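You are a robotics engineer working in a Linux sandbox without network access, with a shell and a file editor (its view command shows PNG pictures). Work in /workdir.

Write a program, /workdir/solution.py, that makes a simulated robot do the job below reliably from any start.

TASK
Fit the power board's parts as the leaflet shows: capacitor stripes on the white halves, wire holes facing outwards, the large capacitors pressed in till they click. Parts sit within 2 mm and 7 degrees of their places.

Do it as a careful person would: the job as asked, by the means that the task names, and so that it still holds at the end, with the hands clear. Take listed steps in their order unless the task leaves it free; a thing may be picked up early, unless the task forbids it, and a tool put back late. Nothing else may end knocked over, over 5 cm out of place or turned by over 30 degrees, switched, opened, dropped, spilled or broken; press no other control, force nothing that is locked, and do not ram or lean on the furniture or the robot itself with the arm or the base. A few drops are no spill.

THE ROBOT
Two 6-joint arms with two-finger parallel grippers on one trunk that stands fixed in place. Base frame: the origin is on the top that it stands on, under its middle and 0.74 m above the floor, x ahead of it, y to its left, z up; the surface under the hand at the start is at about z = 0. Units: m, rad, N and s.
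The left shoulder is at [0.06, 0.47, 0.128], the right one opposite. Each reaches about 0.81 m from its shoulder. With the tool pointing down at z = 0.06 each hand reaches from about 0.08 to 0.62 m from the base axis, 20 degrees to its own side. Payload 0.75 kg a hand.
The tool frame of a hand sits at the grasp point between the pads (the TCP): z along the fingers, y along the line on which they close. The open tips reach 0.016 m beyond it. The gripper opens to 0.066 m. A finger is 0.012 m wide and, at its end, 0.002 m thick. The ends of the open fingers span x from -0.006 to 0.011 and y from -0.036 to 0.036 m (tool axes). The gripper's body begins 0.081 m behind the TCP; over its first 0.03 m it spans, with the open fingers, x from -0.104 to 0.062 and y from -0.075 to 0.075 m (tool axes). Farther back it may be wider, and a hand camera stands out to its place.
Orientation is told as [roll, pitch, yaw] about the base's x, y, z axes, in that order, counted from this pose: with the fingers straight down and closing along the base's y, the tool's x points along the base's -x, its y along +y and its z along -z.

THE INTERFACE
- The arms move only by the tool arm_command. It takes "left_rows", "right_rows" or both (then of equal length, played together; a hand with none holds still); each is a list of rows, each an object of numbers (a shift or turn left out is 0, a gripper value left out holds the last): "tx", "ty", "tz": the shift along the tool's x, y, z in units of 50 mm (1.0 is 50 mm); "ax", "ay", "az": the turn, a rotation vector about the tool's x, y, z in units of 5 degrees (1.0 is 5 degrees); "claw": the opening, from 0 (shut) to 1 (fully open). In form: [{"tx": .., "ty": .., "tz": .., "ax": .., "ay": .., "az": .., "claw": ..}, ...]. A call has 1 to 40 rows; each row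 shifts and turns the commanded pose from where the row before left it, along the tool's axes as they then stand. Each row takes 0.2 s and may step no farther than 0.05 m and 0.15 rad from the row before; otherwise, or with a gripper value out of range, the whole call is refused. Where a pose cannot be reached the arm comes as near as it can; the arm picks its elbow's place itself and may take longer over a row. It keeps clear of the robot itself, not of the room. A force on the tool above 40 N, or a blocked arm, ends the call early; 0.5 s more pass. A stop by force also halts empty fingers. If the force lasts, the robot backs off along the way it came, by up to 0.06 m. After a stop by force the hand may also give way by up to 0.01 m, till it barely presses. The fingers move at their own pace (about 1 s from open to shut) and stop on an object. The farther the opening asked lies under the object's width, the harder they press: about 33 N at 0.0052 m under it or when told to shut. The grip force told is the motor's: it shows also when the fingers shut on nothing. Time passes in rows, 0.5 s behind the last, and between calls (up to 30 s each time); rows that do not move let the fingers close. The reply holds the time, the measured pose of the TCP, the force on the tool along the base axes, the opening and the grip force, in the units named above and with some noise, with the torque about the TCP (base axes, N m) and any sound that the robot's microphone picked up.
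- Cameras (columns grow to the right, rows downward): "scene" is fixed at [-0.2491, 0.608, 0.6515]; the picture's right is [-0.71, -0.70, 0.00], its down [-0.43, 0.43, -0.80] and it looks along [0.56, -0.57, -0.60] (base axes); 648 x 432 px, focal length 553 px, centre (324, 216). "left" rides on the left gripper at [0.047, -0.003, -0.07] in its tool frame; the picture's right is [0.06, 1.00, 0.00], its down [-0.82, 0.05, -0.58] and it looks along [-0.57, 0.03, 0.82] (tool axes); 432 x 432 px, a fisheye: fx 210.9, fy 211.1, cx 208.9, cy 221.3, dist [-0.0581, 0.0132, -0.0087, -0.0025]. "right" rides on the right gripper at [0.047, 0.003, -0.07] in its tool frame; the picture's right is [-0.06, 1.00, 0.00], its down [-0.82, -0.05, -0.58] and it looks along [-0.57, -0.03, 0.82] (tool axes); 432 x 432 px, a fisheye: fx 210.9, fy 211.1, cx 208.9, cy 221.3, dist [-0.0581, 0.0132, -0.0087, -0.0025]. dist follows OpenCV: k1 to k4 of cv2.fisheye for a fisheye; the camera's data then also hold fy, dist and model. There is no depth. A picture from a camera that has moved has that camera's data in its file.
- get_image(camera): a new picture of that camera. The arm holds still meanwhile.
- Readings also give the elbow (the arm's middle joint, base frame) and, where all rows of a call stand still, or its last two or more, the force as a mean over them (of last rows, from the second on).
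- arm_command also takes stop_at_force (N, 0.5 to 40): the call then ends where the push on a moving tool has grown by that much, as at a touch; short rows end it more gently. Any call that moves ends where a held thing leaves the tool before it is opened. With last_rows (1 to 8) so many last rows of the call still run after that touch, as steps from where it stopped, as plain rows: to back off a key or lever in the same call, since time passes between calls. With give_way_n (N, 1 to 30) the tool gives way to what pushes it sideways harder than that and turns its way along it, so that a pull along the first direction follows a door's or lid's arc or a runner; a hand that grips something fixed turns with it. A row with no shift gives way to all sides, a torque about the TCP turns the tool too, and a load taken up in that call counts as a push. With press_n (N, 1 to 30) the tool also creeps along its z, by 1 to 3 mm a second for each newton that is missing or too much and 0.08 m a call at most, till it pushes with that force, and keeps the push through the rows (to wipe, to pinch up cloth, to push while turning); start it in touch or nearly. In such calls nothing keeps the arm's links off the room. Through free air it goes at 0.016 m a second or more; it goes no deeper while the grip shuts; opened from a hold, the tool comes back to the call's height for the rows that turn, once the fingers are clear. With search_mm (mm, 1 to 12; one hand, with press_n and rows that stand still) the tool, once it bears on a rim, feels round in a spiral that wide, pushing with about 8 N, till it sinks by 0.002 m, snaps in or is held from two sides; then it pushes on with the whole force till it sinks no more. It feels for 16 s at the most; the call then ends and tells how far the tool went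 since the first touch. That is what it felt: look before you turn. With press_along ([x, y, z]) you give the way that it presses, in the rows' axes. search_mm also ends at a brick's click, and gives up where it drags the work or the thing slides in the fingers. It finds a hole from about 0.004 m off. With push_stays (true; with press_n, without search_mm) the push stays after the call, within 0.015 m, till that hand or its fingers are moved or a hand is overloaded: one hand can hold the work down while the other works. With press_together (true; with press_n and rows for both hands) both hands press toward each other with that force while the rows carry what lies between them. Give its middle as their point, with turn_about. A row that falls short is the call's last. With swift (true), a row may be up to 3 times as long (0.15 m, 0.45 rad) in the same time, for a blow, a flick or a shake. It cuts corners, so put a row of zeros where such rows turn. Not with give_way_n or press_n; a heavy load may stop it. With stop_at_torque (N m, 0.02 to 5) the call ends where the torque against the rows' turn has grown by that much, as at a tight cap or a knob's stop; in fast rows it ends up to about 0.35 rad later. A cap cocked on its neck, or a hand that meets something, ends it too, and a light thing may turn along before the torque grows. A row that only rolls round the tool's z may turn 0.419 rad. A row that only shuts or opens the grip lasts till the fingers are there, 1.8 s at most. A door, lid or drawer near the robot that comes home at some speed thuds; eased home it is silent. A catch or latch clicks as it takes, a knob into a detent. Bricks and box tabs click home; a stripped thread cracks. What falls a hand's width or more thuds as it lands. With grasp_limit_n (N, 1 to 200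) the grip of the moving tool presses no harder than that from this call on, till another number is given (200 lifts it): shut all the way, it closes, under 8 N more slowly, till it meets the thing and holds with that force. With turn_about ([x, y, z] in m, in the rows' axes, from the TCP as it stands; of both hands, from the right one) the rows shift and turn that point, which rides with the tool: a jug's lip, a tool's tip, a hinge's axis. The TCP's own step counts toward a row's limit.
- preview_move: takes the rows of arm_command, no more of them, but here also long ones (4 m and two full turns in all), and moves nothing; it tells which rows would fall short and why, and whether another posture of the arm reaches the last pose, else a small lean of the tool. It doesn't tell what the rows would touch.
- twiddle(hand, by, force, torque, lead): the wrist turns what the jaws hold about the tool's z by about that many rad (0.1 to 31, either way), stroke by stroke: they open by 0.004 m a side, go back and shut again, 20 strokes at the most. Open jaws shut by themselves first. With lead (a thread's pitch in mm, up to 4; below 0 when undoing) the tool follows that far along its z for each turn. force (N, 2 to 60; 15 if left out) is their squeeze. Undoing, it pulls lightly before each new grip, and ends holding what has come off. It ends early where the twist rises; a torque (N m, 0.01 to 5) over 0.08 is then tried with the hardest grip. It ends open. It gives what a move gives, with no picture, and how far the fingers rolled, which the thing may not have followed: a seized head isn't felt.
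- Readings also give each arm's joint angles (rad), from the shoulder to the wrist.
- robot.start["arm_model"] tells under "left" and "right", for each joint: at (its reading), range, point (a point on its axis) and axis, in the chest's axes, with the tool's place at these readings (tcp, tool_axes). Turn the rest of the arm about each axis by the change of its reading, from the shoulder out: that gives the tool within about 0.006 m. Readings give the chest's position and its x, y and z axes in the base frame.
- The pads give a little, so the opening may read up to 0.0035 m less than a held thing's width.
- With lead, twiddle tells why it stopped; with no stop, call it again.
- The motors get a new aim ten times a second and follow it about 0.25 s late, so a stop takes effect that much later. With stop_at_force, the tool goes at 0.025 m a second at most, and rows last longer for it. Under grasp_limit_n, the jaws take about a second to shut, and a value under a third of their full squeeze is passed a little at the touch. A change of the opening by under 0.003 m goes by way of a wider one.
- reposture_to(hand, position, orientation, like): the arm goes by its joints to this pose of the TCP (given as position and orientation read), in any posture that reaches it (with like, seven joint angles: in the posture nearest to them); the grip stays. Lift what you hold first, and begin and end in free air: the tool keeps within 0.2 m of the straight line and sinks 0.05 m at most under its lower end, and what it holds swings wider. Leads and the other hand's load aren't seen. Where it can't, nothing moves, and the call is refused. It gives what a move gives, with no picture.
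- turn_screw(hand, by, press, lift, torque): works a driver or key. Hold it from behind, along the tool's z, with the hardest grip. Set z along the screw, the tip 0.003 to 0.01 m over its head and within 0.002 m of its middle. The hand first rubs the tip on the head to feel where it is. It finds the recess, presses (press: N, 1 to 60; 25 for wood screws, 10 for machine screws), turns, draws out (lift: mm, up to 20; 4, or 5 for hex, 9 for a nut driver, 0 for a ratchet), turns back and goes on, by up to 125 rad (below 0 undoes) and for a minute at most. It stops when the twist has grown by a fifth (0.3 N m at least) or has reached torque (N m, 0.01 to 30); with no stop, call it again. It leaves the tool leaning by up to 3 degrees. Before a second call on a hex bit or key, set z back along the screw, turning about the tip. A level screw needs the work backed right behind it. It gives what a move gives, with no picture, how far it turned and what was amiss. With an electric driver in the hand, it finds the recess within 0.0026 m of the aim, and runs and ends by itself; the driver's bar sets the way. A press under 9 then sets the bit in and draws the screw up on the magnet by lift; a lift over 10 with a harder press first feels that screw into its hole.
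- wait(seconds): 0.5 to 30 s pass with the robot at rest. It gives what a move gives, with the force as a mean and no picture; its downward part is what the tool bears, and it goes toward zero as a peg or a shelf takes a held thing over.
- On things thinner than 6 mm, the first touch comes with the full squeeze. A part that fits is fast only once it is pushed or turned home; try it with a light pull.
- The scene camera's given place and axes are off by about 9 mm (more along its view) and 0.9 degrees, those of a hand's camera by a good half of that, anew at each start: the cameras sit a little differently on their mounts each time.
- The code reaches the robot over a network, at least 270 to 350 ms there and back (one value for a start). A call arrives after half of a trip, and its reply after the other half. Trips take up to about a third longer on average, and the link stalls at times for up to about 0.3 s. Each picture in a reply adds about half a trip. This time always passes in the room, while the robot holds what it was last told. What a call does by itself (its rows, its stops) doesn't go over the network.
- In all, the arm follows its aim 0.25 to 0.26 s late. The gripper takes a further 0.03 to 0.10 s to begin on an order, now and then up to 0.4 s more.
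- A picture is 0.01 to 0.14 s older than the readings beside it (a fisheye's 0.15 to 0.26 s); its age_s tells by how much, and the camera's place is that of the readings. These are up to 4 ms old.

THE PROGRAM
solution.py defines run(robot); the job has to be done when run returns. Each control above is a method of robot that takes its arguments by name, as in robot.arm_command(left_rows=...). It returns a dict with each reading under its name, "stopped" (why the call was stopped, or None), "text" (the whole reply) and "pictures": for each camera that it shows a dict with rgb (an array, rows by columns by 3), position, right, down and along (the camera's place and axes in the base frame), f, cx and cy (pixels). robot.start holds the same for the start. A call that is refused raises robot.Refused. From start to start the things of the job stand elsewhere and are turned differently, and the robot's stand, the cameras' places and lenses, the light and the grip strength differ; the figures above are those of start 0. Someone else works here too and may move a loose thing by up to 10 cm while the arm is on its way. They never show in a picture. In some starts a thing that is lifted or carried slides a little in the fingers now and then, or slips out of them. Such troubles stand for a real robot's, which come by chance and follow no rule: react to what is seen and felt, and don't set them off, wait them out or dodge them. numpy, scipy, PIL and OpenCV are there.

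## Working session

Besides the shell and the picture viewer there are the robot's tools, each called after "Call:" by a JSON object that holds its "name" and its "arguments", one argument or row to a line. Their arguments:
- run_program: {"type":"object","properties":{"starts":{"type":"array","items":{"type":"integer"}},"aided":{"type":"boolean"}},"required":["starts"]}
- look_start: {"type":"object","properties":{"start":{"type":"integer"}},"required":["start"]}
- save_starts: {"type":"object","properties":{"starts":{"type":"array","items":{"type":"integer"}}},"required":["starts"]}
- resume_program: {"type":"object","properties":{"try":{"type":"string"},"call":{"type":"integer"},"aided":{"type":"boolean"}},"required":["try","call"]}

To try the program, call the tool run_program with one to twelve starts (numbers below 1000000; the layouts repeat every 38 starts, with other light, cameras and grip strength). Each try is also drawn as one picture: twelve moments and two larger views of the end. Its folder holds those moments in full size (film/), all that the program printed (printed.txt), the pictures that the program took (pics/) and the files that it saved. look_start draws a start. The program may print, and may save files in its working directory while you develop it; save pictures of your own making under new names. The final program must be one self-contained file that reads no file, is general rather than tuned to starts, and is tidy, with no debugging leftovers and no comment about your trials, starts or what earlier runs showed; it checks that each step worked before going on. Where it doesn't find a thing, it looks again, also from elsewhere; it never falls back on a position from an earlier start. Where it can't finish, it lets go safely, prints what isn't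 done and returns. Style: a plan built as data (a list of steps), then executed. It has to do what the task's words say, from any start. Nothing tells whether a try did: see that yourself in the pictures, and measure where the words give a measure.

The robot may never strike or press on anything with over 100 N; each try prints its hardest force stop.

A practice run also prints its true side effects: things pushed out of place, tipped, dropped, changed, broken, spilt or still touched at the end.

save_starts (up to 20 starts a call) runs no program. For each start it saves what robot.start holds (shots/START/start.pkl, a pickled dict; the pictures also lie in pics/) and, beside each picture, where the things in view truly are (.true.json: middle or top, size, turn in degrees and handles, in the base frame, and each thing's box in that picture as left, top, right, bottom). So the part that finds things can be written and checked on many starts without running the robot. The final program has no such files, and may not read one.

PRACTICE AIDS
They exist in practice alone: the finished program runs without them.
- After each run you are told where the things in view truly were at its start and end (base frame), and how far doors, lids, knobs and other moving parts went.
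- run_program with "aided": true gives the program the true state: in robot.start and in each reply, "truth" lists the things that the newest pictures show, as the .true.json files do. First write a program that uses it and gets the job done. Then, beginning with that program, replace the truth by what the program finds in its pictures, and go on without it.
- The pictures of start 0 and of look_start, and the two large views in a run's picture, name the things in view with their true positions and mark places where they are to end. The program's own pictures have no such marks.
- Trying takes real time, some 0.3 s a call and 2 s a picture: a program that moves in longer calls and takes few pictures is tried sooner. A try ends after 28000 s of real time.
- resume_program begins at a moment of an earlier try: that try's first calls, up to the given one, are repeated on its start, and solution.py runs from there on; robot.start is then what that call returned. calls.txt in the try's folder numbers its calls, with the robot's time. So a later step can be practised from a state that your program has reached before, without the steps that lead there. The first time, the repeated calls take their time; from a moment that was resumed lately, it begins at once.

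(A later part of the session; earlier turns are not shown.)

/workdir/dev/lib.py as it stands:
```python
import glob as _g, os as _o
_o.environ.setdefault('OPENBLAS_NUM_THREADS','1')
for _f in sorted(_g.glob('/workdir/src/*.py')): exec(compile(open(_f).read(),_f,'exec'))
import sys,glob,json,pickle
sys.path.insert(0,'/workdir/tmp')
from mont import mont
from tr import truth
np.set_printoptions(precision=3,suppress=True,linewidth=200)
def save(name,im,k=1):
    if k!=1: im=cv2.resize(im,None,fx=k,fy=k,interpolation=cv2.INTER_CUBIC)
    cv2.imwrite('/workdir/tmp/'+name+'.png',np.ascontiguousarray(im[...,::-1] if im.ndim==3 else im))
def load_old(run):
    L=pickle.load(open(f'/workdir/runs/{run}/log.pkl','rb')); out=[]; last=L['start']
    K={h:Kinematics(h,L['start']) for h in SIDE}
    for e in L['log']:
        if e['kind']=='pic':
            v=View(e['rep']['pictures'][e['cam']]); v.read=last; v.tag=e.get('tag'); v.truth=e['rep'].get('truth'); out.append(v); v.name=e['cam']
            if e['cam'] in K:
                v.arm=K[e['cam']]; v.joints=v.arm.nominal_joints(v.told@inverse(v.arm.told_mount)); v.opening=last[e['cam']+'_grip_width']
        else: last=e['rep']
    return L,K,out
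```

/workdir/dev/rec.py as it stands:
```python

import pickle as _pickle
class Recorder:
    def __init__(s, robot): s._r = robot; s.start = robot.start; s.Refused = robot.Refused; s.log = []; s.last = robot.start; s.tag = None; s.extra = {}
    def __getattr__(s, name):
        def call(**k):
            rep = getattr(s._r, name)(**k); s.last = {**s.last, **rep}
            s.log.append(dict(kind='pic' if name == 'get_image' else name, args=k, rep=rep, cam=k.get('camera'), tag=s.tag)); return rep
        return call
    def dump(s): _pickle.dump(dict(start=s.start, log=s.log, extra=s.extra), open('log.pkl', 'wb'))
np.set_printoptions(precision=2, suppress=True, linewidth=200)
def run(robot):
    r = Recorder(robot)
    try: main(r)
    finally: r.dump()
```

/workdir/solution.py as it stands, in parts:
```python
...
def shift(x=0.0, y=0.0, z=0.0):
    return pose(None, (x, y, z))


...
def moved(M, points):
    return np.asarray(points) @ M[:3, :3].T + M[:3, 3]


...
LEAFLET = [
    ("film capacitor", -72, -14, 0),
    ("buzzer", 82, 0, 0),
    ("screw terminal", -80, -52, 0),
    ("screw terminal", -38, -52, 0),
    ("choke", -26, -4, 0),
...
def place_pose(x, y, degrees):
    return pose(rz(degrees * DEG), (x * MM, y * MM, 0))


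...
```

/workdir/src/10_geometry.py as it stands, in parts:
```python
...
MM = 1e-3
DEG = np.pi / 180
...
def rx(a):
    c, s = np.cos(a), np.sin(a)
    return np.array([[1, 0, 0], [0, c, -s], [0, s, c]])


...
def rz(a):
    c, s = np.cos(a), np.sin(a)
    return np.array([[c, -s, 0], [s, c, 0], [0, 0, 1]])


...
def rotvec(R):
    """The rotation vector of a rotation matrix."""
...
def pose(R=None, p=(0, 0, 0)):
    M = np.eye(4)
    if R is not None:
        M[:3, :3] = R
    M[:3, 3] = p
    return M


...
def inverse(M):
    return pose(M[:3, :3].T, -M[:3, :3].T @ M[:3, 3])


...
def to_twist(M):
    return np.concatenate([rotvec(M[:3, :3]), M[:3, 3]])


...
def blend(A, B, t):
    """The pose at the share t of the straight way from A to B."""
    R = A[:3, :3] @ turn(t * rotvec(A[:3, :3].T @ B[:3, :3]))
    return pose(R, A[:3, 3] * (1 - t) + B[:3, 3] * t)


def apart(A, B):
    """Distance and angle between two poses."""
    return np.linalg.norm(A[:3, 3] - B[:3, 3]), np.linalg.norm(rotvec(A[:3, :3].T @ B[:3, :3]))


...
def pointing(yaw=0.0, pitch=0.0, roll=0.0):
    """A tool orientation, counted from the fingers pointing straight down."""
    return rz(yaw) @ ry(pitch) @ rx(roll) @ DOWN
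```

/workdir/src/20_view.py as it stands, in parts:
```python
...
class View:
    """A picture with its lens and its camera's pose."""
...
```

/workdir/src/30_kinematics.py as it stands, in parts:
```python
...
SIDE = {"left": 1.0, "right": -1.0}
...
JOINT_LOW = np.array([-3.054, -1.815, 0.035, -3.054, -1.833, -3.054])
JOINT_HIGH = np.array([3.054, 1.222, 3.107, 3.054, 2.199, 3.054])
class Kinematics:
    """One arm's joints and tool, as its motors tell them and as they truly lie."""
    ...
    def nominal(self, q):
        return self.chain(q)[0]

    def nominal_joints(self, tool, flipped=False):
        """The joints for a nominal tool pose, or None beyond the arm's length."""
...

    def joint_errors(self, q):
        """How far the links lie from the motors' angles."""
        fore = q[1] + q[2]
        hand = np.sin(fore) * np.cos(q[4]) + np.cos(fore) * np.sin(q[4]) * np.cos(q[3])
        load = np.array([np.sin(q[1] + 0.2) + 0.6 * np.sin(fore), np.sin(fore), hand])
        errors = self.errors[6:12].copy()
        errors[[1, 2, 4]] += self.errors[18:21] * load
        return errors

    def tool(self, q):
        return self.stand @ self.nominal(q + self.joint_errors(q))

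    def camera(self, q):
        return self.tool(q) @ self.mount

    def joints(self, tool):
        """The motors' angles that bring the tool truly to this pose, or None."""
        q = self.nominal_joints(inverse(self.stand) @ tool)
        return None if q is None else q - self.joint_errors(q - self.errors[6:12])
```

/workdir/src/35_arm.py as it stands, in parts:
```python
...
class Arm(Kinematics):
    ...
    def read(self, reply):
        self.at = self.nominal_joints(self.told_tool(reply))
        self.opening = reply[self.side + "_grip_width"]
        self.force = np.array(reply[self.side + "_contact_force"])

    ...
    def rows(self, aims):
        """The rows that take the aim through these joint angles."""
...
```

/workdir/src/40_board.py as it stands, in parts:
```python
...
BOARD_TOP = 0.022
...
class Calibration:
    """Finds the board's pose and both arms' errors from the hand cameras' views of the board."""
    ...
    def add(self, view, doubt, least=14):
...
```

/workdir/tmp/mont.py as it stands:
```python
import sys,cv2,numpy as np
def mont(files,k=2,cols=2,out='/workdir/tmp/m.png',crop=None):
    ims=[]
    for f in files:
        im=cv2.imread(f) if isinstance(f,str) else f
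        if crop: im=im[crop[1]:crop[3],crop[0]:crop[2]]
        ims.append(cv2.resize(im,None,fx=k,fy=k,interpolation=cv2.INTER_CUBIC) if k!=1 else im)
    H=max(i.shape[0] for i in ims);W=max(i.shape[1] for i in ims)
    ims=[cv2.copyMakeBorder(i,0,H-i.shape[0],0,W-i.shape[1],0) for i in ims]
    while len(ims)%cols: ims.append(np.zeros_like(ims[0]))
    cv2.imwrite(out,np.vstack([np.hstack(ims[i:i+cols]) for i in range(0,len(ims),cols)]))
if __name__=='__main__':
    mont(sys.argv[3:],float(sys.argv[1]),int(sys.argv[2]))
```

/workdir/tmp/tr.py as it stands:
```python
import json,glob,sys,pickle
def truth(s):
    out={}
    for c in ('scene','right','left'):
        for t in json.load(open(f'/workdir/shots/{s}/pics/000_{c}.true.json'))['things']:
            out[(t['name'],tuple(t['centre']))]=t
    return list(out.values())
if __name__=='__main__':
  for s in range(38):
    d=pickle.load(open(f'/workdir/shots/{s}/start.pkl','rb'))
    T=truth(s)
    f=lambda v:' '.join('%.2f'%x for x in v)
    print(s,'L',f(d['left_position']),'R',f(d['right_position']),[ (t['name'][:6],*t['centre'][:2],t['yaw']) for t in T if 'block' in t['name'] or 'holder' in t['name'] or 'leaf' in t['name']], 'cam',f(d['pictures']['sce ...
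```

View /workdir/tmp/m.png

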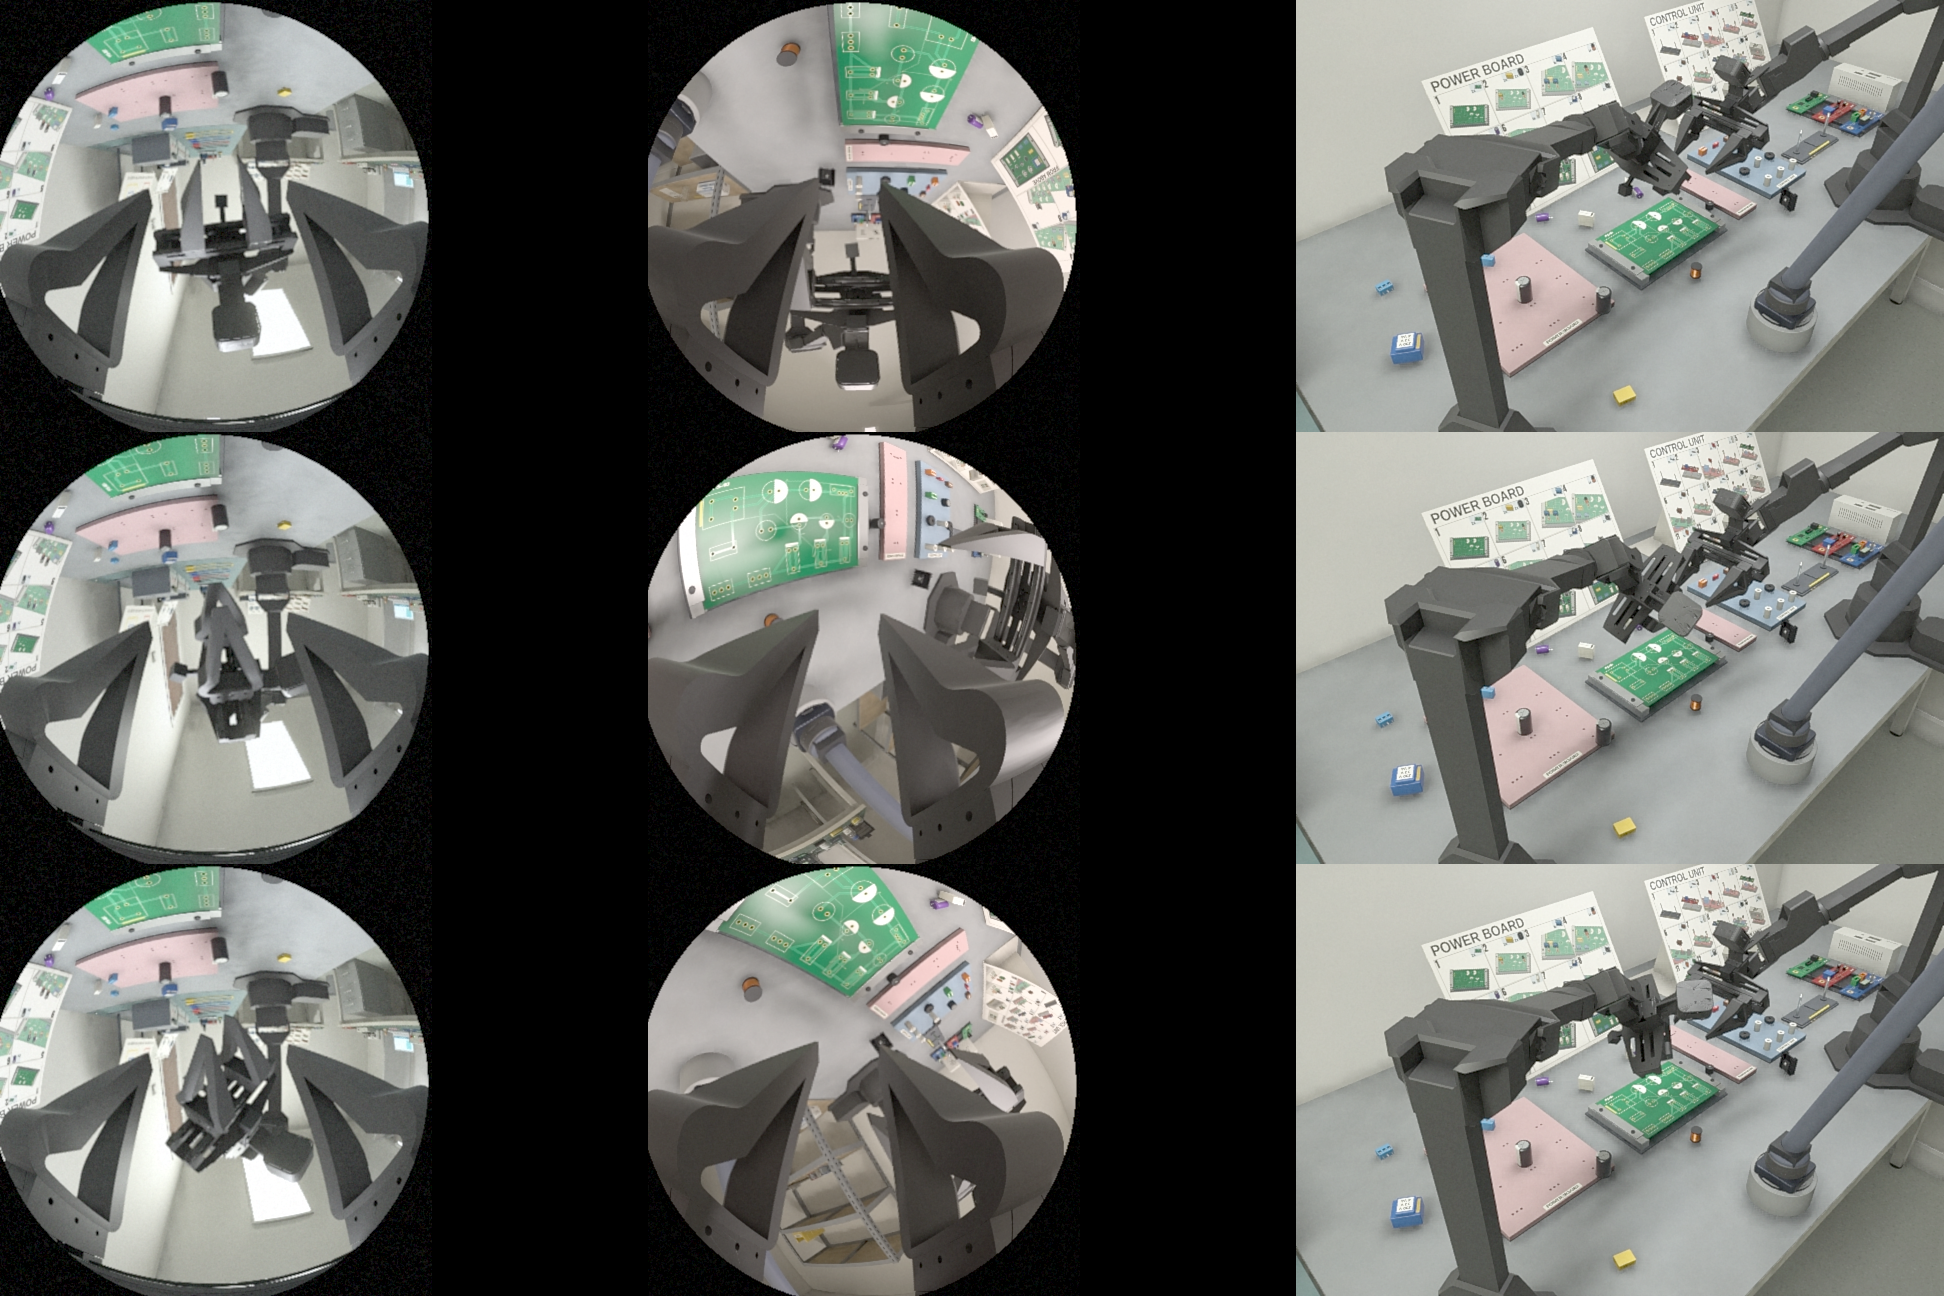

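```bash
cd /workdir; cat > dev/u3.py <<'E'
exec(open('/workdir/dev/lib.py').read())
for run in ('009_start0','009_start9','008_start10'):
  L=pickle.load(open(f'/workdir/runs/{run}/log.pkl','rb'))
  for h in SIDE:
    K=Kinematics(h,L['start']); rows=[]; 
    for e in L['log']:
        if e['kind']=='pic' or e.get('hand')!=h: continue
        rep=e['rep']; r,p,y=rep[h+'_orientation']; q=K.nominal_joints(pose(pointing(y,p,r),rep[h+'_position'])); c=K.nominal_joints(e['cmd'][h])
        if c is None or q is None: continue
        prev=rows[-1][0] if rows else c
        rows.append((q,c,np.sign(c-prev)*(abs(c-prev)>0.04)))
    if len(rows)<12: continue
    Q,Cc,S=[np.array(x) for x in zip(*rows)]; E=(Q-Cc)*1e3
    fore=Q[:,1]+Q[:,2]; hand=np.sin(fore)*np.cos(Q[:,4])+np.cos(fore)*np.sin(Q[:,4])*np.cos(Q[:,3])
    load={1:np.sin(Q[:,1]+.2)+.6*np.sin(fore)+.2*hand,2:np.sin(fore)+.33*hand,4:hand}
    print(run,h,len(rows))
    for j in range(6):
        ok=S[:,j]!=0; A=np.c_[-S[:,j],np.ones(len(S)),load.get(j,0*fore)-load.get(j,0*fore).mean()][ok]; b=E[ok,j]
        x=np.linalg.lstsq(A,b,rcond=None)[0]; print('   J%d n=%d F %.1f mean %.1f slope %.1f rms %.1f'%(j+1,ok.sum(),*x,np.std(A@x-b)),'load %.2f+-%.2f'%(load.get(j,0*fore).mean(),load.get(j,0*fore).std()))
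E
python dev/u3.py; python - <<'E'
import pickle
L=pickle.load(open('/workdir/runs/010_start0/log.pkl','rb'))
print(L['log'][-1]['rep']['text']); print(list(L['log'][-1]['rep'].keys()))
print([t for t in L['start']['truth'] if 'leaflet' in t['name'] or 'small' in t['name']])
E
```

```text
009_start0 left 28
   J1 n=25 F 1.6 mean -3.1 slope 0.0 rms 3.7 load 0.00+-0.00
   J2 n=24 F 9.2 mean 4.0 slope 20.7 rms 7.6 load 0.87+-0.33
   J3 n=24 F 2.0 mean -6.8 slope -16.8 rms 8.7 load 0.92+-0.14
   J4 n=25 F 4.4 mean -3.0 slope 0.0 rms 10.3 load 0.00+-0.00
   J5 n=23 F 0.5 mean 5.1 slope 3.3 rms 6.4 load 0.09+-0.34
   J6 n=27 F 3.6 mean -3.2 slope 0.0 rms 7.3 load 0.00+-0.00
009_start0 right 25
   J1 n=22 F 1.2 mean -1.3 slope 0.0 rms 4.2 load 0.00+-0.00
   J2 n=22 F 5.3 mean -7.9 slope 13.9 rms 9.5 load 0.95+-0.32
   J3 n=22 F 2.0 mean -0.2 slope 5.2 rms 6.6 load 0.94+-0.11
   J4 n=22 F 1.4 mean 2.4 slope 0.0 rms 10.1 load 0.00+-0.00
   J5 n=21 F 2.7 mean 0.3 slope -4.7 rms 4.0 load 0.12+-0.37
   J6 n=22 F 1.0 mean -3.3 slope 0.0 rms 10.3 load 0.00+-0.00
009_start9 left 30
   J1 n=27 F 1.1 mean 1.5 slope 0.0 rms 3.8 load 0.00+-0.00
   J2 n=27 F 6.6 mean -1.4 slope 27.6 rms 8.1 load 0.83+-0.32
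   J3 n=27 F 1.6 mean -5.1 slope 4.9 rms 8.2 load 0.89+-0.14
   J4 n=27 F -0.9 mean -10.7 slope 0.0 rms 14.0 load 0.00+-0.00
   J5 n=26 F 0.9 mean 6.2 slope 3.1 rms 6.0 load 0.06+-0.34
   J6 n=29 F 0.5 mean 6.2 slope 0.0 rms 12.8 load 0.00+-0.00
009_start9 right 23
   J1 n=20 F 0.1 mean -1.0 slope 0.0 rms 5.3 load 0.00+-0.00
   J2 n=20 F 4.9 mean -8.9 slope 16.3 rms 9.9 load 0.99+-0.24
   J3 n=20 F 1.5 mean 2.6 slope 23.8 rms 8.5 load 0.94+-0.10
   J4 n=20 F 3.3 mean 0.9 slope 0.0 rms 10.3 load 0.00+-0.00
   J5 n=20 F 0.8 mean -0.3 slope 1.8 rms 5.9 load 0.11+-0.37
   J6 n=20 F 1.6 mean -1.0 slope 0.0 rms 10.0 load 0.00+-0.00
008_start10 left 37
   J1 n=33 F 0.3 mean 1.6 slope 0.0 rms 2.9 load 0.00+-0.00
   J2 n=33 F 10.9 mean 15.6 slope 48.0 rms 16.0 load 1.24+-0.18
   J3 n=34 F -3.1 mean -11.1 slope 283.8 rms 30.8 load 0.99+-0.05
   J4 n=34 F 2.9 mean -10.1 slope 0.0 rms 3.7 load 0.00+-0.00
   J5 n=36 F -0.5 mean 9.5 slope -10.9 rms 17.7 load 0.07+-0.18
   J6 n=35 F 3.5 mean 4.4 slope 0.0 rms 5.4 load 0.00+-0.00
clock: 331.9
left_position: [0.3272, 0.4014, 0.2493]
left_orientation: [-0.007, -0.005, -0.002]
left_contact_force: [0.6, 0.5, 0.0]
left_wrist_torque: [0.03, -0.01, -0.02]
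left_grip_width: 0.066
left_grip_force: 0.1
left_joint angles: [0.246, -0.278, 0.0, 1.794, 0.005, 1.62, 0.244]
left_elbow: [0.0359, 0.476, 0.433]
right_position: [0.2025, -0.2002, 0.1249]
right_orientation: [-0.017, -0.01, 0.014]
right_contact_force: [-2.2, -3.9, -0.7]
right_wrist_torque: [-0.08, 0.11, 0.02]
right_grip_width: 0.06
right_grip_force: 0.1
right_joint angles: [1.096, -0.106, 0.0, 2.047, -0.017, 1.213, 1.087]
right_elbow: [0.072, -0.4459, 0.4332]
right joints allow a turn about the tool's z of: [1.92, -4.014]
chest position: [-0.0001, 0.0002, 0.128]
chest axes: [[1.0, 0.0, 0.0], [0.0, 1.0, 0.0], [0.0, 0.0, 1.0]]
['stopped', 'text', 'clock', 'left_position', 'left_orientation', 'left_contact_force', 'left_wrist_torque', 'left_grip_width', 'left_grip_force', 'left_joint angles', 'left_elbow', 'right_position', 'right_orientation', 'right_contact_force', 'right_wrist_torque', 'right_grip_width', 'right_grip_force', 'right_joint angles', 'right_elbow', "right joints allow a turn about the tool's z of", 'chest position', 'chest axes', 'truth', 'pictures']
[{'name': 'small capacitor', 'centre': [0.404, -0.099, 0.008], 'size': [0.016, 0.016, 0.031], 'yaw': 71.0, 'tilt': 90, 'foot_top_z': [-0.002, 0.017]}, {'name': 'small capacitor', 'centre': [0.472, 0.095, 0.008], 'size': [0.016, 0.016, 0.031], 'yaw': -31.0, 'tilt': 90, 'foot_top_z': [0.0, 0.016]}]
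```

```bash
cd /workdir; cat > src/35_arm.py <<'E'

# ---------------------------------------------------------------- motion

FULL_OPENING = 0.066
ROW_SHIFT, ROW_TURN = 0.048, 0.145
STILL = {"tx": 0.0}


class Arm(Kinematics):
    """Drives one arm. The aims lead the motors by as much as friction and weight hold them back."""

    FRICTION = np.array([0.002, 0.012, 0.008, 0.0035, 0.003, 0.003])
    SCATTER = np.array([0.0017, 0.003, 0.003, 0.0025, 0.0025, 0.0025])
    SAG = np.array([0.010, 0.0, 0.0])

    def __init__(self, side, robot):
        super().__init__(side, robot.start)
        self.robot = robot
        self.bias = np.zeros(6)
        self.read(robot.start)
        self.take_aim()

    def read(self, reply):
        roll, pitch, yaw = reply[self.side + "_orientation"]
        self.at = self.nominal_joints(pose(pointing(yaw, pitch, roll), reply[self.side + "_position"]))
        self.opening = reply[self.side + "_grip_width"]
        self.reply = reply

    def take_aim(self):
        """Sets the aim to where the arm is, so that later rows count from a known pose."""
        told = {key: self.reply[f"{self.side}_{key}"] for key in ("position", "orientation")}
        self.aim = self.at.copy()
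        self.read(self.robot.reposture_to(hand=self.side, like=self.reply[self.side + "_joint angles"], **told))

    def here(self):
        return self.tool(self.at)

    def look(self):
        view = View(self.robot.get_image(camera=self.side)["pictures"][self.side])
        self.at = self.nominal_joints(view.told @ inverse(self.told_mount))
        view.arm, view.joints, view.opening = self, self.at, self.opening
        view.pose = self.camera(self.at)
        return view

    def rows(self, aims):
        """The rows that take the aim through these joint angles."""
        rows, before = [], self.nominal(self.aim)
        for q in aims:
            goal = self.nominal(q)
            distance, angle = apart(before, goal)
            count = int(max(distance / ROW_SHIFT, angle / ROW_TURN)) + 1
            for after in [blend(before, goal, (i + 1) / count) for i in range(count)]:
                step = to_twist(inverse(before) @ after) / np.repeat([5 * DEG, 0.05], 3)
                rows.append(dict(zip(("ax", "ay", "az", "tx", "ty", "tz"), step.tolist())))
                before = after
            self.aim = q
        return rows

    def send(self, rows, **options):
        for i in range(0, len(rows), 40):
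            self.read(self.robot.arm_command(**{self.side + "_rows": rows[i:i + 40]}, **options))
            reply = self.reply
            if reply["stopped"] or "press_n" in options:
                self.take_aim()
                break
        return reply

    def follow(self, path, opening=None, rest=0, free=True, **options):
        """Moves the motors along a path of joint angles. A joint that is not to move keeps its aim."""
        aims, aim, before, asked = [], self.aim, self.at, np.zeros(6, bool)
        for q in path:
            moving = abs(q - before) > 0.0005
            lead = self.bias + self.FRICTION * np.sign(q - before)
            lead[[1, 2, 4]] -= self.SAG * self.load(q)
            aim, before = np.where(moving, q + lead, aim), np.where(moving, q, before)
            aims.append(aim)
            asked |= moving
        rows = self.rows(aims) + [STILL] * rest
        if opening is not None:
            rows[0]["claw"] = min(opening / FULL_OPENING, 1.0)
        reply = self.send(rows, **options)
        if free and not reply["stopped"]:
            self.bias = np.clip(self.bias + 0.5 * asked * (before - self.at), -0.025, 0.025)
        return reply

    def grip(self, opening, **options):
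        return self.send([{"claw": min(opening / FULL_OPENING, 1.0)}], **options)

    def correction(self, goal, tip, tolerance, loose=()):
        """The miss of a frame that rides on the tool, in tolerances, and the joint steps that mend it best.

        Every joint that moves adds scatter, so as few move as need be. Loose joints are left to a later move.
        """
        def miss(q):
            now = self.tool(q) @ tip
            return np.r_[rotvec(goal[:3, :3] @ now[:3, :3].T), goal[:3, 3] - now[:3, 3]] / tolerance

        error = miss(self.at)
        J = np.stack([(error - miss(self.at + d)) / 1e-5 for d in np.eye(6) * 1e-5], 1)
        options = []
        for chosen in itertools.product((False, True), repeat=6):
            used = np.array(chosen)
            if used[list(loose)].all():
                step = np.zeros(6)
                step[used] = np.linalg.lstsq(J[:, used], error, rcond=None)[0]
                left = np.linalg.norm(error - J @ step)
                step[list(loose)], used[list(loose)] = 0, False
                options.append((np.hypot(left, np.linalg.norm((J * self.SCATTER)[:, used])), step))
        return options[0][0], min(options[1:], key=lambda option: option[0])[1]

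    def settle(self, goal, tolerance, tip=np.eye(4), loose=(), tries=5):
        """Brings the tool, or a frame that rides on it, to a pose near by. Tells whether it got there."""
        for _ in range(tries):
            miss, step = self.correction(goal, tip, tolerance, loose)
            if miss < 1:
                return True
            self.follow([self.at + step], rest=1)
        return self.correction(goal, tip, tolerance, loose)[0] < 1

    def joint_line(self, start, goal, pace=0.88):
        """Joint angles from start to goal, a row apart."""
        tools = [self.nominal(start + (goal - start) * t) for t in np.linspace(0, 1, 9)]
        steps = np.array([apart(a, b) for a, b in zip(tools, tools[1:])]) / [ROW_SHIFT, ROW_TURN]
        count = int(8 * steps.max() / pace) + 1
        return [start + (goal - start) * (i + 1) / count for i in range(count)]

    def straight_line(self, start, goal, step=0.02):
        """Joint angles that carry the tool straight from one pose to another."""
        distance, angle = apart(start, goal)
        count = int(max(distance / step, angle / 0.12)) + 1
        return [self.joints(blend(start, goal, (i + 1) / count)) for i in range(count)]


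def within(degrees, sideways, height):
    """A tolerance for Arm.settle, from degrees and millimetres."""
    return np.array([degrees * DEG] * 3 + [sideways * MM] * 2 + [height * MM])

E
python - <<'E'
import re
s=open('/workdir/src/30_kinematics.py').read()
old=s[s.index('    def joint_errors'):s.index('    def tool(self')]
new='''    @staticmethod
    def load(q):
        """The moments of the arm's weight on the shoulder, the elbow and the wrist, roughly."""
        fore = q[1] + q[2]
        hand = np.sin(fore) * np.cos(q[4]) + np.cos(fore) * np.sin(q[4]) * np.cos(q[3])
        return np.array([np.sin(q[1] + 0.2) + 0.6 * np.sin(fore), np.sin(fore), hand])

    def joint_errors(self, q):
        """How far the links lie from the motors' angles."""
        errors = self.errors[6:12].copy()
        errors[[1, 2, 4]] += self.errors[18:21] * self.load(q)
        return errors

'''
open('/workdir/src/30_kinematics.py','w').write(s.replace(old,new))
E
cat > dev/xh.py <<'E'

def okq(q): return q is not None and np.all(q > JOINT_LOW + 0.08) and np.all(q < JOINT_HIGH - 0.08) and q[2] > 0.4 and q[4] > 0.2
def raised(M, z): M = M.copy(); M[2, 3] = max(M[2, 3], z); return M
def jgo(a, B, via=0.13, **k):
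    A = a.here(); Q = [a.at] + [a.joints(M) for M in (raised(A, via), raised(B, via), B)]; Q = [q for q in Q if q is not None]
    return a.follow(sum((a.joint_line(p, q) for p, q in zip(Q, Q[1:]) if np.abs(p - q).max() > 2e-3), []) or [Q[-1]], **k)
def lgo(a, B, step=0.01, **k): return a.follow(a.straight_line(a.here(), B, step), **k)
_follow = Arm.follow
def _logged(self, path, *a, **k):
    q0, aim0, b = self.at.copy(), self.aim.copy(), self.bias.copy(); rep = _follow(self, path, *a, **k)
    self.robot.extra.setdefault('moves', []).append((self.side, q0, aim0, np.array(path), self.aim.copy(), self.at.copy(), b, k)); return rep
Arm.follow = _logged
_look = Arm.look
def _look2(self):
    v = _look(self); r = self.robot
    r.log[-1].update(pose=v.pose, hands={h: (a.here(), a.opening, a.at.copy()) for h, a in getattr(r, 'arms_', {}).items()}); return v
Arm.look = _look2
def park(a): jgo(a, pose(pointing(), (0.3, 0.36 * SIDE[a.side], 0.22)))
def calibrate(r, arms, which):
    r.arms_ = arms
    b = [t for t in r.start['truth'] if 'holder' in t['name']][0]['centre']
    C = Calibration(list(arms.values()), pose(rz(-np.pi / 2), (b[0], b[1], BOARD_TOP)))
    for a in arms.values(): park(a)
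    for h in which:
        a = arms[h]; s = a.sign; n = 0; r.tag = 'cal'
        for yaw, pitch, roll, d, dx, dy in ((0, 10, 0, .13, 0, -.03), (30, -15, 20, .09, .02, 0), (70, 25, -20, .1, -.02, -.04), (110, -10, 15, .11, 0, .02), (150, 20, 0, .09, 0, -.04), (20, 30, 10, .08, 0, -.05)):
            R = pointing(s * yaw * DEG, pitch * DEG, roll * s * DEG); B = raised(pose(R, np.array([b[0] + dx, b[1] + s * dy, .02]) - R @ [-0.45, 0, 0.89] * d), 0.08)
            if okq(a.joints(B)): jgo(a, B, via=0, rest=3); n += C.add(a.look(), 0.06 if n < 2 else 0.014)
        park(a)
    r.tag = None; r.extra['errors'] = {h: a.errors for h, a in arms.items()}; r.extra['board'] = C.board
    return C, C.board @ inverse(pose(rz(-np.pi / 2), (b[0], b[1], BOARD_TOP)))
def sounds(rep): return [l for l in rep['text'].split('\n') if not l.startswith(('left_', 'right_', 'chest', 'clock', 'left joints', 'right joints'))]
def slanted(side, tilt, roll, p, yaw=0):
    return pose(rz(yaw * DEG) @ rx(-SIDE[side] * tilt * DEG) @ pointing((roll - 90 * SIDE[side]) * DEG), p)
E
cat > dev/t.py <<'E'
exec(open('/workdir/dev/lib.py').read())
src=open('/workdir/dev/xh.py').read(); exec(src[:src.index('_follow')]); exec(src[src.index('def slanted'):])
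L=pickle.load(open('/workdir/runs/010_start0/log.pkl','rb'))
for h in SIDE:
  K=Kinematics(h,L['start'])
  for p in ((0.22,0,0.2),(0.22,0,0.3),(0.15,0,0.3)):
    for tilt in (30,45,60,75):
      for roll in (0,180):
        M=slanted(h,tilt,roll,p); print(h,p,tilt,roll,K.joints(M),'z',M[:3,2],'x',M[:3,0]) if h=='left' or (tilt==45 and p[2]==.2) else 0
E
python dev/t.py
```

```text
left (0.22, 0, 0.2) 30 0 [ 1.163  0.159  1.551  0.245  0.958 -0.501] z [ 0.    -0.5   -0.866] x [-0.     0.866 -0.5  ]
left (0.22, 0, 0.2) 30 180 [1.163 0.159 1.551 0.245 0.958 2.641] z [ 0.    -0.5   -0.866] x [-0.    -0.866  0.5  ]
left (0.22, 0, 0.2) 45 0 [ 1.118  0.06   1.79   0.55   0.633 -0.79 ] z [ 0.    -0.707 -0.707] x [-0.     0.707 -0.707]
left (0.22, 0, 0.2) 45 180 [1.118 0.06  1.79  0.55  0.633 2.351] z [ 0.    -0.707 -0.707] x [-0.    -0.707  0.707]
left (0.22, 0, 0.2) 60 0 [ 1.077  0.021  1.987  1.263  0.446 -1.495] z [ 0.    -0.866 -0.5  ] x [-0.     0.5   -0.866]
left (0.22, 0, 0.2) 60 180 [1.077 0.021 1.987 1.263 0.446 1.647] z [ 0.    -0.866 -0.5  ] x [-0.    -0.5    0.866]
left (0.22, 0, 0.2) 75 0 [ 1.047  0.052  2.133  2.081  0.587 -2.311] z [ 0.    -0.966 -0.259] x [-0.     0.259 -0.966]
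left (0.22, 0, 0.2) 75 180 [1.047 0.052 2.133 2.081 0.587 0.831] z [ 0.    -0.966 -0.259] x [-0.    -0.259  0.966]
left (0.22, 0, 0.3) 30 0 [ 1.163  0.17   1.202  0.208  1.289 -0.417] z [ 0.    -0.5   -0.866] x [-0.     0.866 -0.5  ]
left (0.22, 0, 0.3) 30 180 [1.163 0.17  1.202 0.208 1.289 2.725] z [ 0.    -0.5   -0.866] x [-0.    -0.866  0.5  ]
left (0.22, 0, 0.3) 45 0 [ 1.118  0.022  1.5    0.397  0.927 -0.578] z [ 0.    -0.707 -0.707] x [-0.     0.707 -0.707]
left (0.22, 0, 0.3) 45 180 [1.118 0.022 1.5   0.397 0.927 2.563] z [ 0.    -0.707 -0.707] x [-0.    -0.707  0.707]
left (0.22, 0, 0.3) 60 0 [ 1.077 -0.067  1.743  0.777  0.626 -0.937] z [ 0.    -0.866 -0.5  ] x [-0.     0.5   -0.866]
left (0.22, 0, 0.3) 60 180 [ 1.077 -0.067  1.743  0.777  0.626  2.205] z [ 0.    -0.866 -0.5  ] x [-0.    -0.5    0.866]
left (0.22, 0, 0.3) 75 0 [ 1.047 -0.094  1.936  1.52   0.505 -1.661] z [ 0.    -0.966 -0.259] x [-0.     0.259 -0.966]
left (0.22, 0, 0.3) 75 180 [ 1.047 -0.094  1.936  1.52   0.505  1.481] z [ 0.    -0.966 -0.259] x [-0.    -0.259  0.966]
left (0.15, 0, 0.3) 30 0 [ 1.332  0.088  1.311  0.126  1.234 -0.249] z [ 0.    -0.5   -0.866] x [-0.     0.866 -0.5  ]
left (0.15, 0, 0.3) 30 180 [1.332 0.088 1.311 0.126 1.234 2.892] z [ 0.    -0.5   -0.866] x [-0.    -0.866  0.5  ]
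left (0.15, 0, 0.3) 45 0 [ 1.303 -0.061  1.598  0.251  0.853 -0.358] z [ 0.    -0.707 -0.707] x [-0.     0.707 -0.707]
left (0.15, 0, 0.3) 45 180 [ 1.303 -0.061  1.598  0.251  0.853  2.784] z [ 0.    -0.707 -0.707] x [-0.    -0.707  0.707]
left (0.15, 0, 0.3) 60 0 [ 1.276 -0.155  1.839  0.557  0.495 -0.651] z [ 0.    -0.866 -0.5  ] x [-0.     0.5   -0.866]
left (0.15, 0, 0.3) 60 180 [ 1.276 -0.155  1.839  0.557  0.495  2.49 ] z [ 0.    -0.866 -0.5  ] x [-0.    -0.5    0.866]
left (0.15, 0, 0.3) 75 0 [ 1.257 -0.186  2.034  1.58   0.303 -1.664] z [ 0.    -0.966 -0.259] x [-0.     0.259 -0.966]
left (0.15, 0, 0.3) 75 180 [ 1.257 -0.186  2.034  1.58   0.303  1.478] z [ 0.    -0.966 -0.259] x [-0.    -0.259  0.966]
right (0.22, 0, 0.2) 45 0 [ 1.117  0.059  1.791  0.551  0.633 -0.791] z [ 0.     0.707 -0.707] x [-0.    -0.707 -0.707]
right (0.22, 0, 0.2) 45 180 [1.117 0.059 1.791 0.551 0.633 2.35 ] z [ 0.     0.707 -0.707] x [0.    0.707 0.707]
```

```bash
cd /workdir/dev; cat > e5.py <<'E'
def main(r):
    arms = {h: Arm(h, r) for h in SIDE}; L, R = arms['left'], arms['right']
    C, W = calibrate(r, arms, ['left', 'right'])
    ST = np.array([0.22, 0, 0.3])
    def true(name, near, src=None):
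        t = min([t for t in (src or r.last['truth']) if t['name'] == name], key=lambda t: np.linalg.norm(np.array(t['centre']) - near))
        return W @ pose(rz(t['yaw'] * DEG), np.array(t['centre']) + [0, 0, 0.0055 - t['size'][2] / 2]), t
    def blocks(): return [(t['name'][:4], t['centre'], t['yaw'], t.get('tilt')) for t in r.last['truth'] if 'parts block' in t['name']]
    def eye(a, target, tilt, roll, d):
        M = slanted(a.side, tilt, roll, (0, 0, 0)); Cm = M @ a.mount
        return shift(*(target - Cm[:3, 2] * d - Cm[:3, 3])) @ M
    # outline
    r.tag = 'outline'
    for roll in (180, 90, 0):
        jgo(L, slanted('left', 45, roll, (0.22, 0, 0.2)), via=0, opening=0.03, rest=2)
        for d, z in ((0.2, -0.04), (0.14, -0.015)):
            if d < 0.15 and roll == 0: continue
            jgo(R, eye(R, moved(L.here(), [0, 0, z]), 10, 0, d), via=0, rest=2); R.look()
        jgo(R, eye(R, moved(L.here(), [0, 0, 0]), 10, 0, 0.25), via=0)
    park(R); park(L)
    def pick(a, name, near, gy, depth, slot):
        P, t = true(name, near, r.start['truth']); Hh = t['size'][2] - 0.0055; S = C.board @ place_pose(*LEAFLET[slot][1:])
        opts = [pose(pointing((gy + k) * DEG), (0, 0, Hh + 0.016 - depth)) for k in (0, 180)]
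        opts = [G for G in opts if okq(a.joints(P @ G)) and okq(a.joints(S @ G))]
        G = min(opts, key=lambda G: abs(a.joints(S @ G)[5]) + abs(a.joints(P @ G)[5]))
        jgo(a, shift(z=depth + 0.012) @ P @ G, opening=0.055, rest=1); r.tag = ('pre', name); a.look(); lgo(a, P @ G, rest=1)
        e0 = to_twist(inverse(P @ G) @ a.here()) * 1e3; t0 = r.last['clock']
        ok = a.settle(P @ G, within(1.5, 1.0, 1.5)); print(name, 'grasp err', e0, ok, to_twist(inverse(P @ G) @ a.here()) * 1e3, '%.1f s' % (r.last['clock'] - t0))
        a.grip(0); print('  width', a.opening, blocks())
        for z in (4, 8, 14, 22):
            lgo(a, shift(z=z * MM) @ P @ G, step=0.003, free=False); print('  lift %.1f' % ((a.here()[2, 3] - (P @ G)[2, 3]) * 1e3), true(name, P[:3, 3])[1]['centre'], true(name, P[:3, 3])[1].get('tilt'), blocks(), a.reply[a.side + '_contact_force'], sounds(a.reply))
        r.tag = ('held', name); a.look()
        if any(b[1][2] > 0.007 for b in blocks()):
            print('  BLOCK LIFTED'); lgo(a, P @ G, free=False); a.grip(0.06); lgo(a, shift(z=0.06) @ P @ G); return None, None, None
        return P, G, S
    def inspect(a, o, G, name):
        r.tag = ('inspect', name); foot = inverse(G)[:3, 3]
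        for k, (tilt, roll, ot, oroll) in enumerate(((60, 90, 30, 0), (60, 180, 30, 0), (60, 180, 45, 0), (75, 180, 70, 180), (75, 90, 70, 180))):
            M = slanted(a.side, tilt, roll, ST)
            if k in (0, 3):
                if k: lgo(o, shift(y=0.13 * SIDE[o.side]) @ o.here(), step=0.03)
                jgo(o, shift(y=0.13 * SIDE[o.side]) @ eye(o, moved(M, foot), ot, oroll, 0.12), via=0, opening=0.066)
            jgo(a, M, via=0.15, rest=1); jgo(o, eye(o, moved(a.here(), foot), ot, oroll, 0.115), via=0, rest=2); o.look()
            if sounds(o.reply): print(sounds(o.reply))
        a.look(); lgo(o, shift(y=0.13 * SIDE[o.side]) @ o.here(), step=0.03)
    def insert(a, S, name, press):
        jgo(a, shift(z=0.03) @ S @ G, via=0.12, rest=2); r.tag = ('hover', name); a.look(); a.read(r.wait(seconds=0.5))
        P, t = true(name, S[:3, 3]); held = inverse(a.here()) @ P; print('  held', to_twist(G @ held) * 1e3, t.get('tilt'))
        def err():
            E = inverse(S) @ a.here() @ held; return np.r_[E[:3, 3] * 1e3, rotvec(E[:3, :3]) / DEG]
        for off in [(0, 0)] + [(q * np.cos(w), q * np.sin(w)) for q, n in ((1.3, 6), (2.5, 10)) for w in np.arange(n) * 2 * np.pi / n]:
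            T = S @ shift(off[0] * MM + 0.0007, off[1] * MM, 0.0055); t0 = r.last['clock']
            lgo(a, shift(z=0.006) @ T @ inverse(held), step=0.005, rest=1); e0 = err()
            ok = a.settle(T, within(1.5, 0.45, 0.45), held, loose=(1,)); e1 = err()
            q = a.at.copy(); dz = (a.tool(q + [0, 1e-3, 0, 0, 0, 0]) @ held)[2, 3] - (a.tool(q) @ held)[2, 3]
            drop = (T[2, 3] - 0.0045 - (a.here() @ held)[2, 3]) / dz * 1e-3
            a.follow([q + [0, drop * k / 4, 0, 0, 0, 0] for k in range(1, 5)], rest=1, free=False)
            print('  ', np.round(off, 1), 'hover', e0[:3], ok, e1[:3], 'end', err(), '%.1f s' % (r.last['clock'] - t0), sounds(a.reply))
            if err()[2] < 3.5: break
        else: return
        for d in press:
            lgo(a, shift(z=-d * MM) @ S @ inverse(held), step=0.003, rest=2, free=False); print('   press', d, err(), a.reply[a.side + '_contact_force'], true(name, S[:3, 3])[1]['centre'], true(name, S[:3, 3])[1].get('tilt'), sounds(a.reply))
        lgo(a, shift(z=0.001) @ S @ inverse(held), step=0.01, free=False); a.grip(a.opening + 0.014); lgo(a, shift(z=0.05) @ a.here()); r.tag = ('done', name); a.look(); a.read(r.wait(seconds=0.5)); print('   left', true(name, S[:3, 3])[1])
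    # buzzer
    P, G, S = pick(R, 'buzzer', (0.272, -0.169, 0), 0, 0.011, 1)
    if G is not None:
        inspect(R, L, G, 'buzzer'); park(L)
        T = pose(P[:3, :3], (0.17, -0.18, 0.0055)); jgo(R, shift(z=0.02) @ T @ G); lgo(R, T @ G, step=0.004, rest=1); R.grip(0.04); lgo(R, shift(z=0.05) @ T @ G); R.look(); R.read(r.wait(seconds=2)); print('  set down', true('buzzer', T[:3, 3])[1])
    P, G, S = pick(R, 'heat sink', (0.167, -0.287, 0), 0, 0.02, 11)
    if G is not None:
        inspect(R, L, G, 'heat sink'); park(L); insert(R, S, 'heat sink', (4,))
    park(R)
    for near, slot in (((0.312, 0.257, 0), 12), ((0.209, 0.181, 0), 13)):
        P, G, S = pick(L, 'large capacitor', near, 0, 0.018, slot)
        if G is None: continue
        if slot == 12:
            inspect(L, R, G, 'large capacitor')
            jgo(L, slanted('left', 45, 90, ST), via=0, rest=1); T = slanted('right', 45, 180, moved(L.here(), inverse(G)[:3, 3] - [0, 0, 0.007])) @ shift(z=-0.007)
            jgo(R, T @ shift(z=-0.08), via=0, opening=0.045); lgo(R, T @ shift(z=-0.035), rest=1); r.tag = 'over'; R.look(); print('over', sounds(lgo(R, T, rest=1)), R.settle(T, within(1.5, 1, 1)))
            R.look(); R.grip(0); print(' both', R.opening, L.opening, R.reply['left_contact_force'], R.reply['right_contact_force']); L.grip(0.045); A = L.here(); lgo(L, A @ shift(z=-0.04), rest=1); L.look(); R.look()
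            lgo(L, A, rest=1); L.settle(A, within(1.5, 1, 1)); L.grip(0); R.grip(0.045); lgo(R, T @ shift(z=-0.08)); L.look(); print(' back', L.opening); park(R)
        insert(L, S, 'large capacitor', (4, 10, 16, 22, 28))
    P, G, S = pick(L, 'transformer', (0.344, 0.443, 0), 0, 0.02, 10)
    if G is not None:
        inspect(L, R, G, 'transformer'); park(R); insert(L, S, 'transformer', (4,))
    park(L)
E
cat ../src/*.py rec.py xh.py e5.py > ../solution.py; python -c "import ast;ast.parse(open('../solution.py').read())"
```

```text
(no output)
```

Call:
{"name": "run_program", "arguments": {
  "starts": [0],
  "aided": true
}}

```text
start 0: the program ran to its end; ended at 570 s after 312 calls; force stops 0; side effects: unit spacer3 was pushed out of place; picture: runs/011_start0/film.png
truly, at the start (base frame, m): buzzer middle [0.272, -0.169, 0.01], turned -128.0 degrees; film capacitor middle [0.078, 0.265, 0.006], turned -108.0 degrees; screw terminal middle [0.495, 0.408, 0.006], turned -89.0 degrees; screw terminal middle [0.423, 0.254, 0.019], turned 36.0 degrees; choke middle [0.164, 0.006, 0.014], turned 80.0 degrees; small capacitor middle [0.404, -0.099, 0.008], turned 71.0 degrees; small capacitor middle [0.472, 0.095, 0.008], turned -31.0 degrees; power relay middle [0.428, -0.093, 0.016], turned -129.0 degrees; power relay middle [0.401, 0.047, 0.016], turned 122.0 degrees; power relay middle [0.485, 0.291, 0.016], turned 133.0 degrees; transformer middle [0.344, 0.443, 0.017], turned 58.0 degrees; heat sink middle [0.167, -0.287, 0.022], turned 161.0 degrees; large capacitor middle [0.312, 0.257, 0.03], turned 82.0 degrees; large capacitor middle [0.209, 0.181, 0.029], turned 27.0 degrees; power board holder middle [0.275, -0.02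, 0.014], turned -90.0 degrees; wide parts block middle [0.332, 0.258, 0.006], turned -90.0 degrees
truly, at the end (base frame, m): buzzer middle [0.312, -0.173, 0.009], turned -26.0 degrees; film capacitor middle [0.078, 0.265, 0.006], turned -108.0 degrees; choke middle [0.164, 0.006, 0.014], turned 80.0 degrees; small capacitor middle [0.404, -0.099, 0.008], turned 71.0 degrees; small capacitor middle [0.472, 0.095, 0.008], turned -31.0 degrees; power relay middle [0.428, -0.093, 0.016], turned -129.0 degrees; power relay middle [0.401, 0.047, 0.016], turned 122.0 degrees; power relay middle [0.485, 0.291, 0.016], turned 133.0 degrees; transformer middle [0.357, 0.437, 0.017], turned 56.0 degrees; heat sink middle [0.265, -0.385, 0.027], turned 129.0 degrees; large capacitor middle [0.308, 0.262, 0.031], turned 86.0 degrees; large capacitor middle [0.208, 0.182, 0.029], turned 30.0 degrees; spacer middle [0.28, -0.377, 0.021], turned -60.0 degrees; thumb nut middle [0.293, -0.315, 0.021], turned -90.0 degrees; thumb nut middle [0.293, -0.411, 0.021], turned -90.0 degrees; control knob middle [0.351, -0.387, 0.022], turned -90.0 degrees
-1.28 11.62] True [-1.58 -1.51 12.6 ] end [-1.28 -1.25  7.23  0.08  0.19  0.57] 7.1 s []
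   [ 0.8 -2.4] hover [ 0.97 -1.58 11.83] False [ 0.62 -0.92 12.1 ] end [ 1.33 -1.46  7.15  0.15 -0.1   0.17] 9.4 s []
   [ 2.  -1.5] hover [ 1.4   0.06 13.63] False [ 0.66 -0.55 16.1 ] end [ 2.1  -1.89  7.   -0.89 -0.42 -0.45] 9.2 s []
large capacitor grasp err [-0.52 -1.78 -0.7   0.43 -0.53 -1.1 ] True [ 1.45 -1.7  -0.51  0.47 -0.33  0.29] 1.2 s
  width 0.0235 [('wide', [0.332, 0.258, 0.006], -90.0, 0)]
  lift 0.1 [0.312, 0.257, 0.033] 1 [('wide', [0.332, 0.257, 0.008], -90.0, 1)] [1.6, -2.8, -11.2] []
  lift 3.7 [0.312, 0.256, 0.036] 1 [('wide', [0.332, 0.257, 0.011], -89.0, 2)] [4.2, -4.9, -10.4] []
  lift 9.1 [0.312, 0.257, 0.041] 1 [('wide', [0.332, 0.258, 0.015], -88.0, 4)] [2.5, -3.3, -11.4] []
  lift 16.7 [0.311, 0.257, 0.048] 1 [('wide', [0.33, 0.258, 0.021], -87.0, 7)] [3.1, -1.9, -11.5] []
  BLOCK LIFTED
large capacitor grasp err [-1.02 -3.86 -3.71 -1.38  1.28  0.21] True [ 3.75 10.19  2.17  0.32  0.55  0.43] 2.5 s
  width 0.0235 [('wide', [0.33, 0.261, 0.006], -87.0, 0)]
  lift 3.8 [0.21, 0.179, 0.031] 0 [('wide', [0.329, 0.261, 0.007], -87.0, 1)] [-0.3, -1.1, -8.8] []
  lift 6.7 [0.21, 0.18, 0.034] 1 [('wide', [0.329, 0.262, 0.009], -88.0, 1)] [2.8, -0.4, -8.2] []
  lift 11.6 [0.21, 0.181, 0.039] 2 [('wide', [0.329, 0.263, 0.011], -88.0, 2)] [0.8, 0.1, -7.5] []
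  lift 19.2 [0.212, 0.181, 0.046] 3 [('wide', [0.33, 0.263, 0.014], -88.0, 3)] [1.0, -0.7, -8.8] []
  BLOCK LIFTED
transformer grasp err [-5.19  2.34 -2.25  0.53  0.64 -0.71] True [-5.19  2.34 -2.25  0.53  0.64 -0.71] 0.0 s
  width 0.0345 [('wide', [0.328, 0.263, 0.006], -88.0, 0)]
  lift 5.2 [0.348, 0.442, 0.022] 0 [('wide', [0.328, 0.263, 0.006], -88.0, 0)] [0.6, -1.0, -6.4] []
  lift 10.1 [0.348, 0.442, 0.027] 0 [('wide', [0.328, 0.263, 0.006], -88.0, 0)] [1.1, -0.1, -5.6] []
  lift 15.7 [0.348, 0.442, 0.033] 0 [('wide', [0.328, 0.263, 0.006], -88.0, 0)] [0.3, -0.5, -6.3] []
  lift 23.3 [0.348, 0.442, 0.04] 0 [('wide', [0.328, 0.263, 0.006], -88.0, 0)] [0.7, -0.4, -6.6] []
  held [  -1.97    0.99 2547.62 -384.24   51.04  -46.6 ] 0
   [0 0] hover [-14.3   81.95  19.92] False [-72.7   70.99 -42.34] end [-73.44  70.06 -46.87  -4.73   8.22  16.24] 24.5 s []
   press 4 [-46.57  84.74 -28.4   -1.5    3.68  15.03] [1.0, -2.5, 1.8] [0.357, 0.437, 0.017] 0 []
   left {'name': 'transformer', 'centre': [0.357, 0.437, 0.017], 'size': [0.041, 0.035, 0.034], 'yaw': 56.0, 'tilt': 0, 'foot_top_z': [0.0, 0.034]}
```

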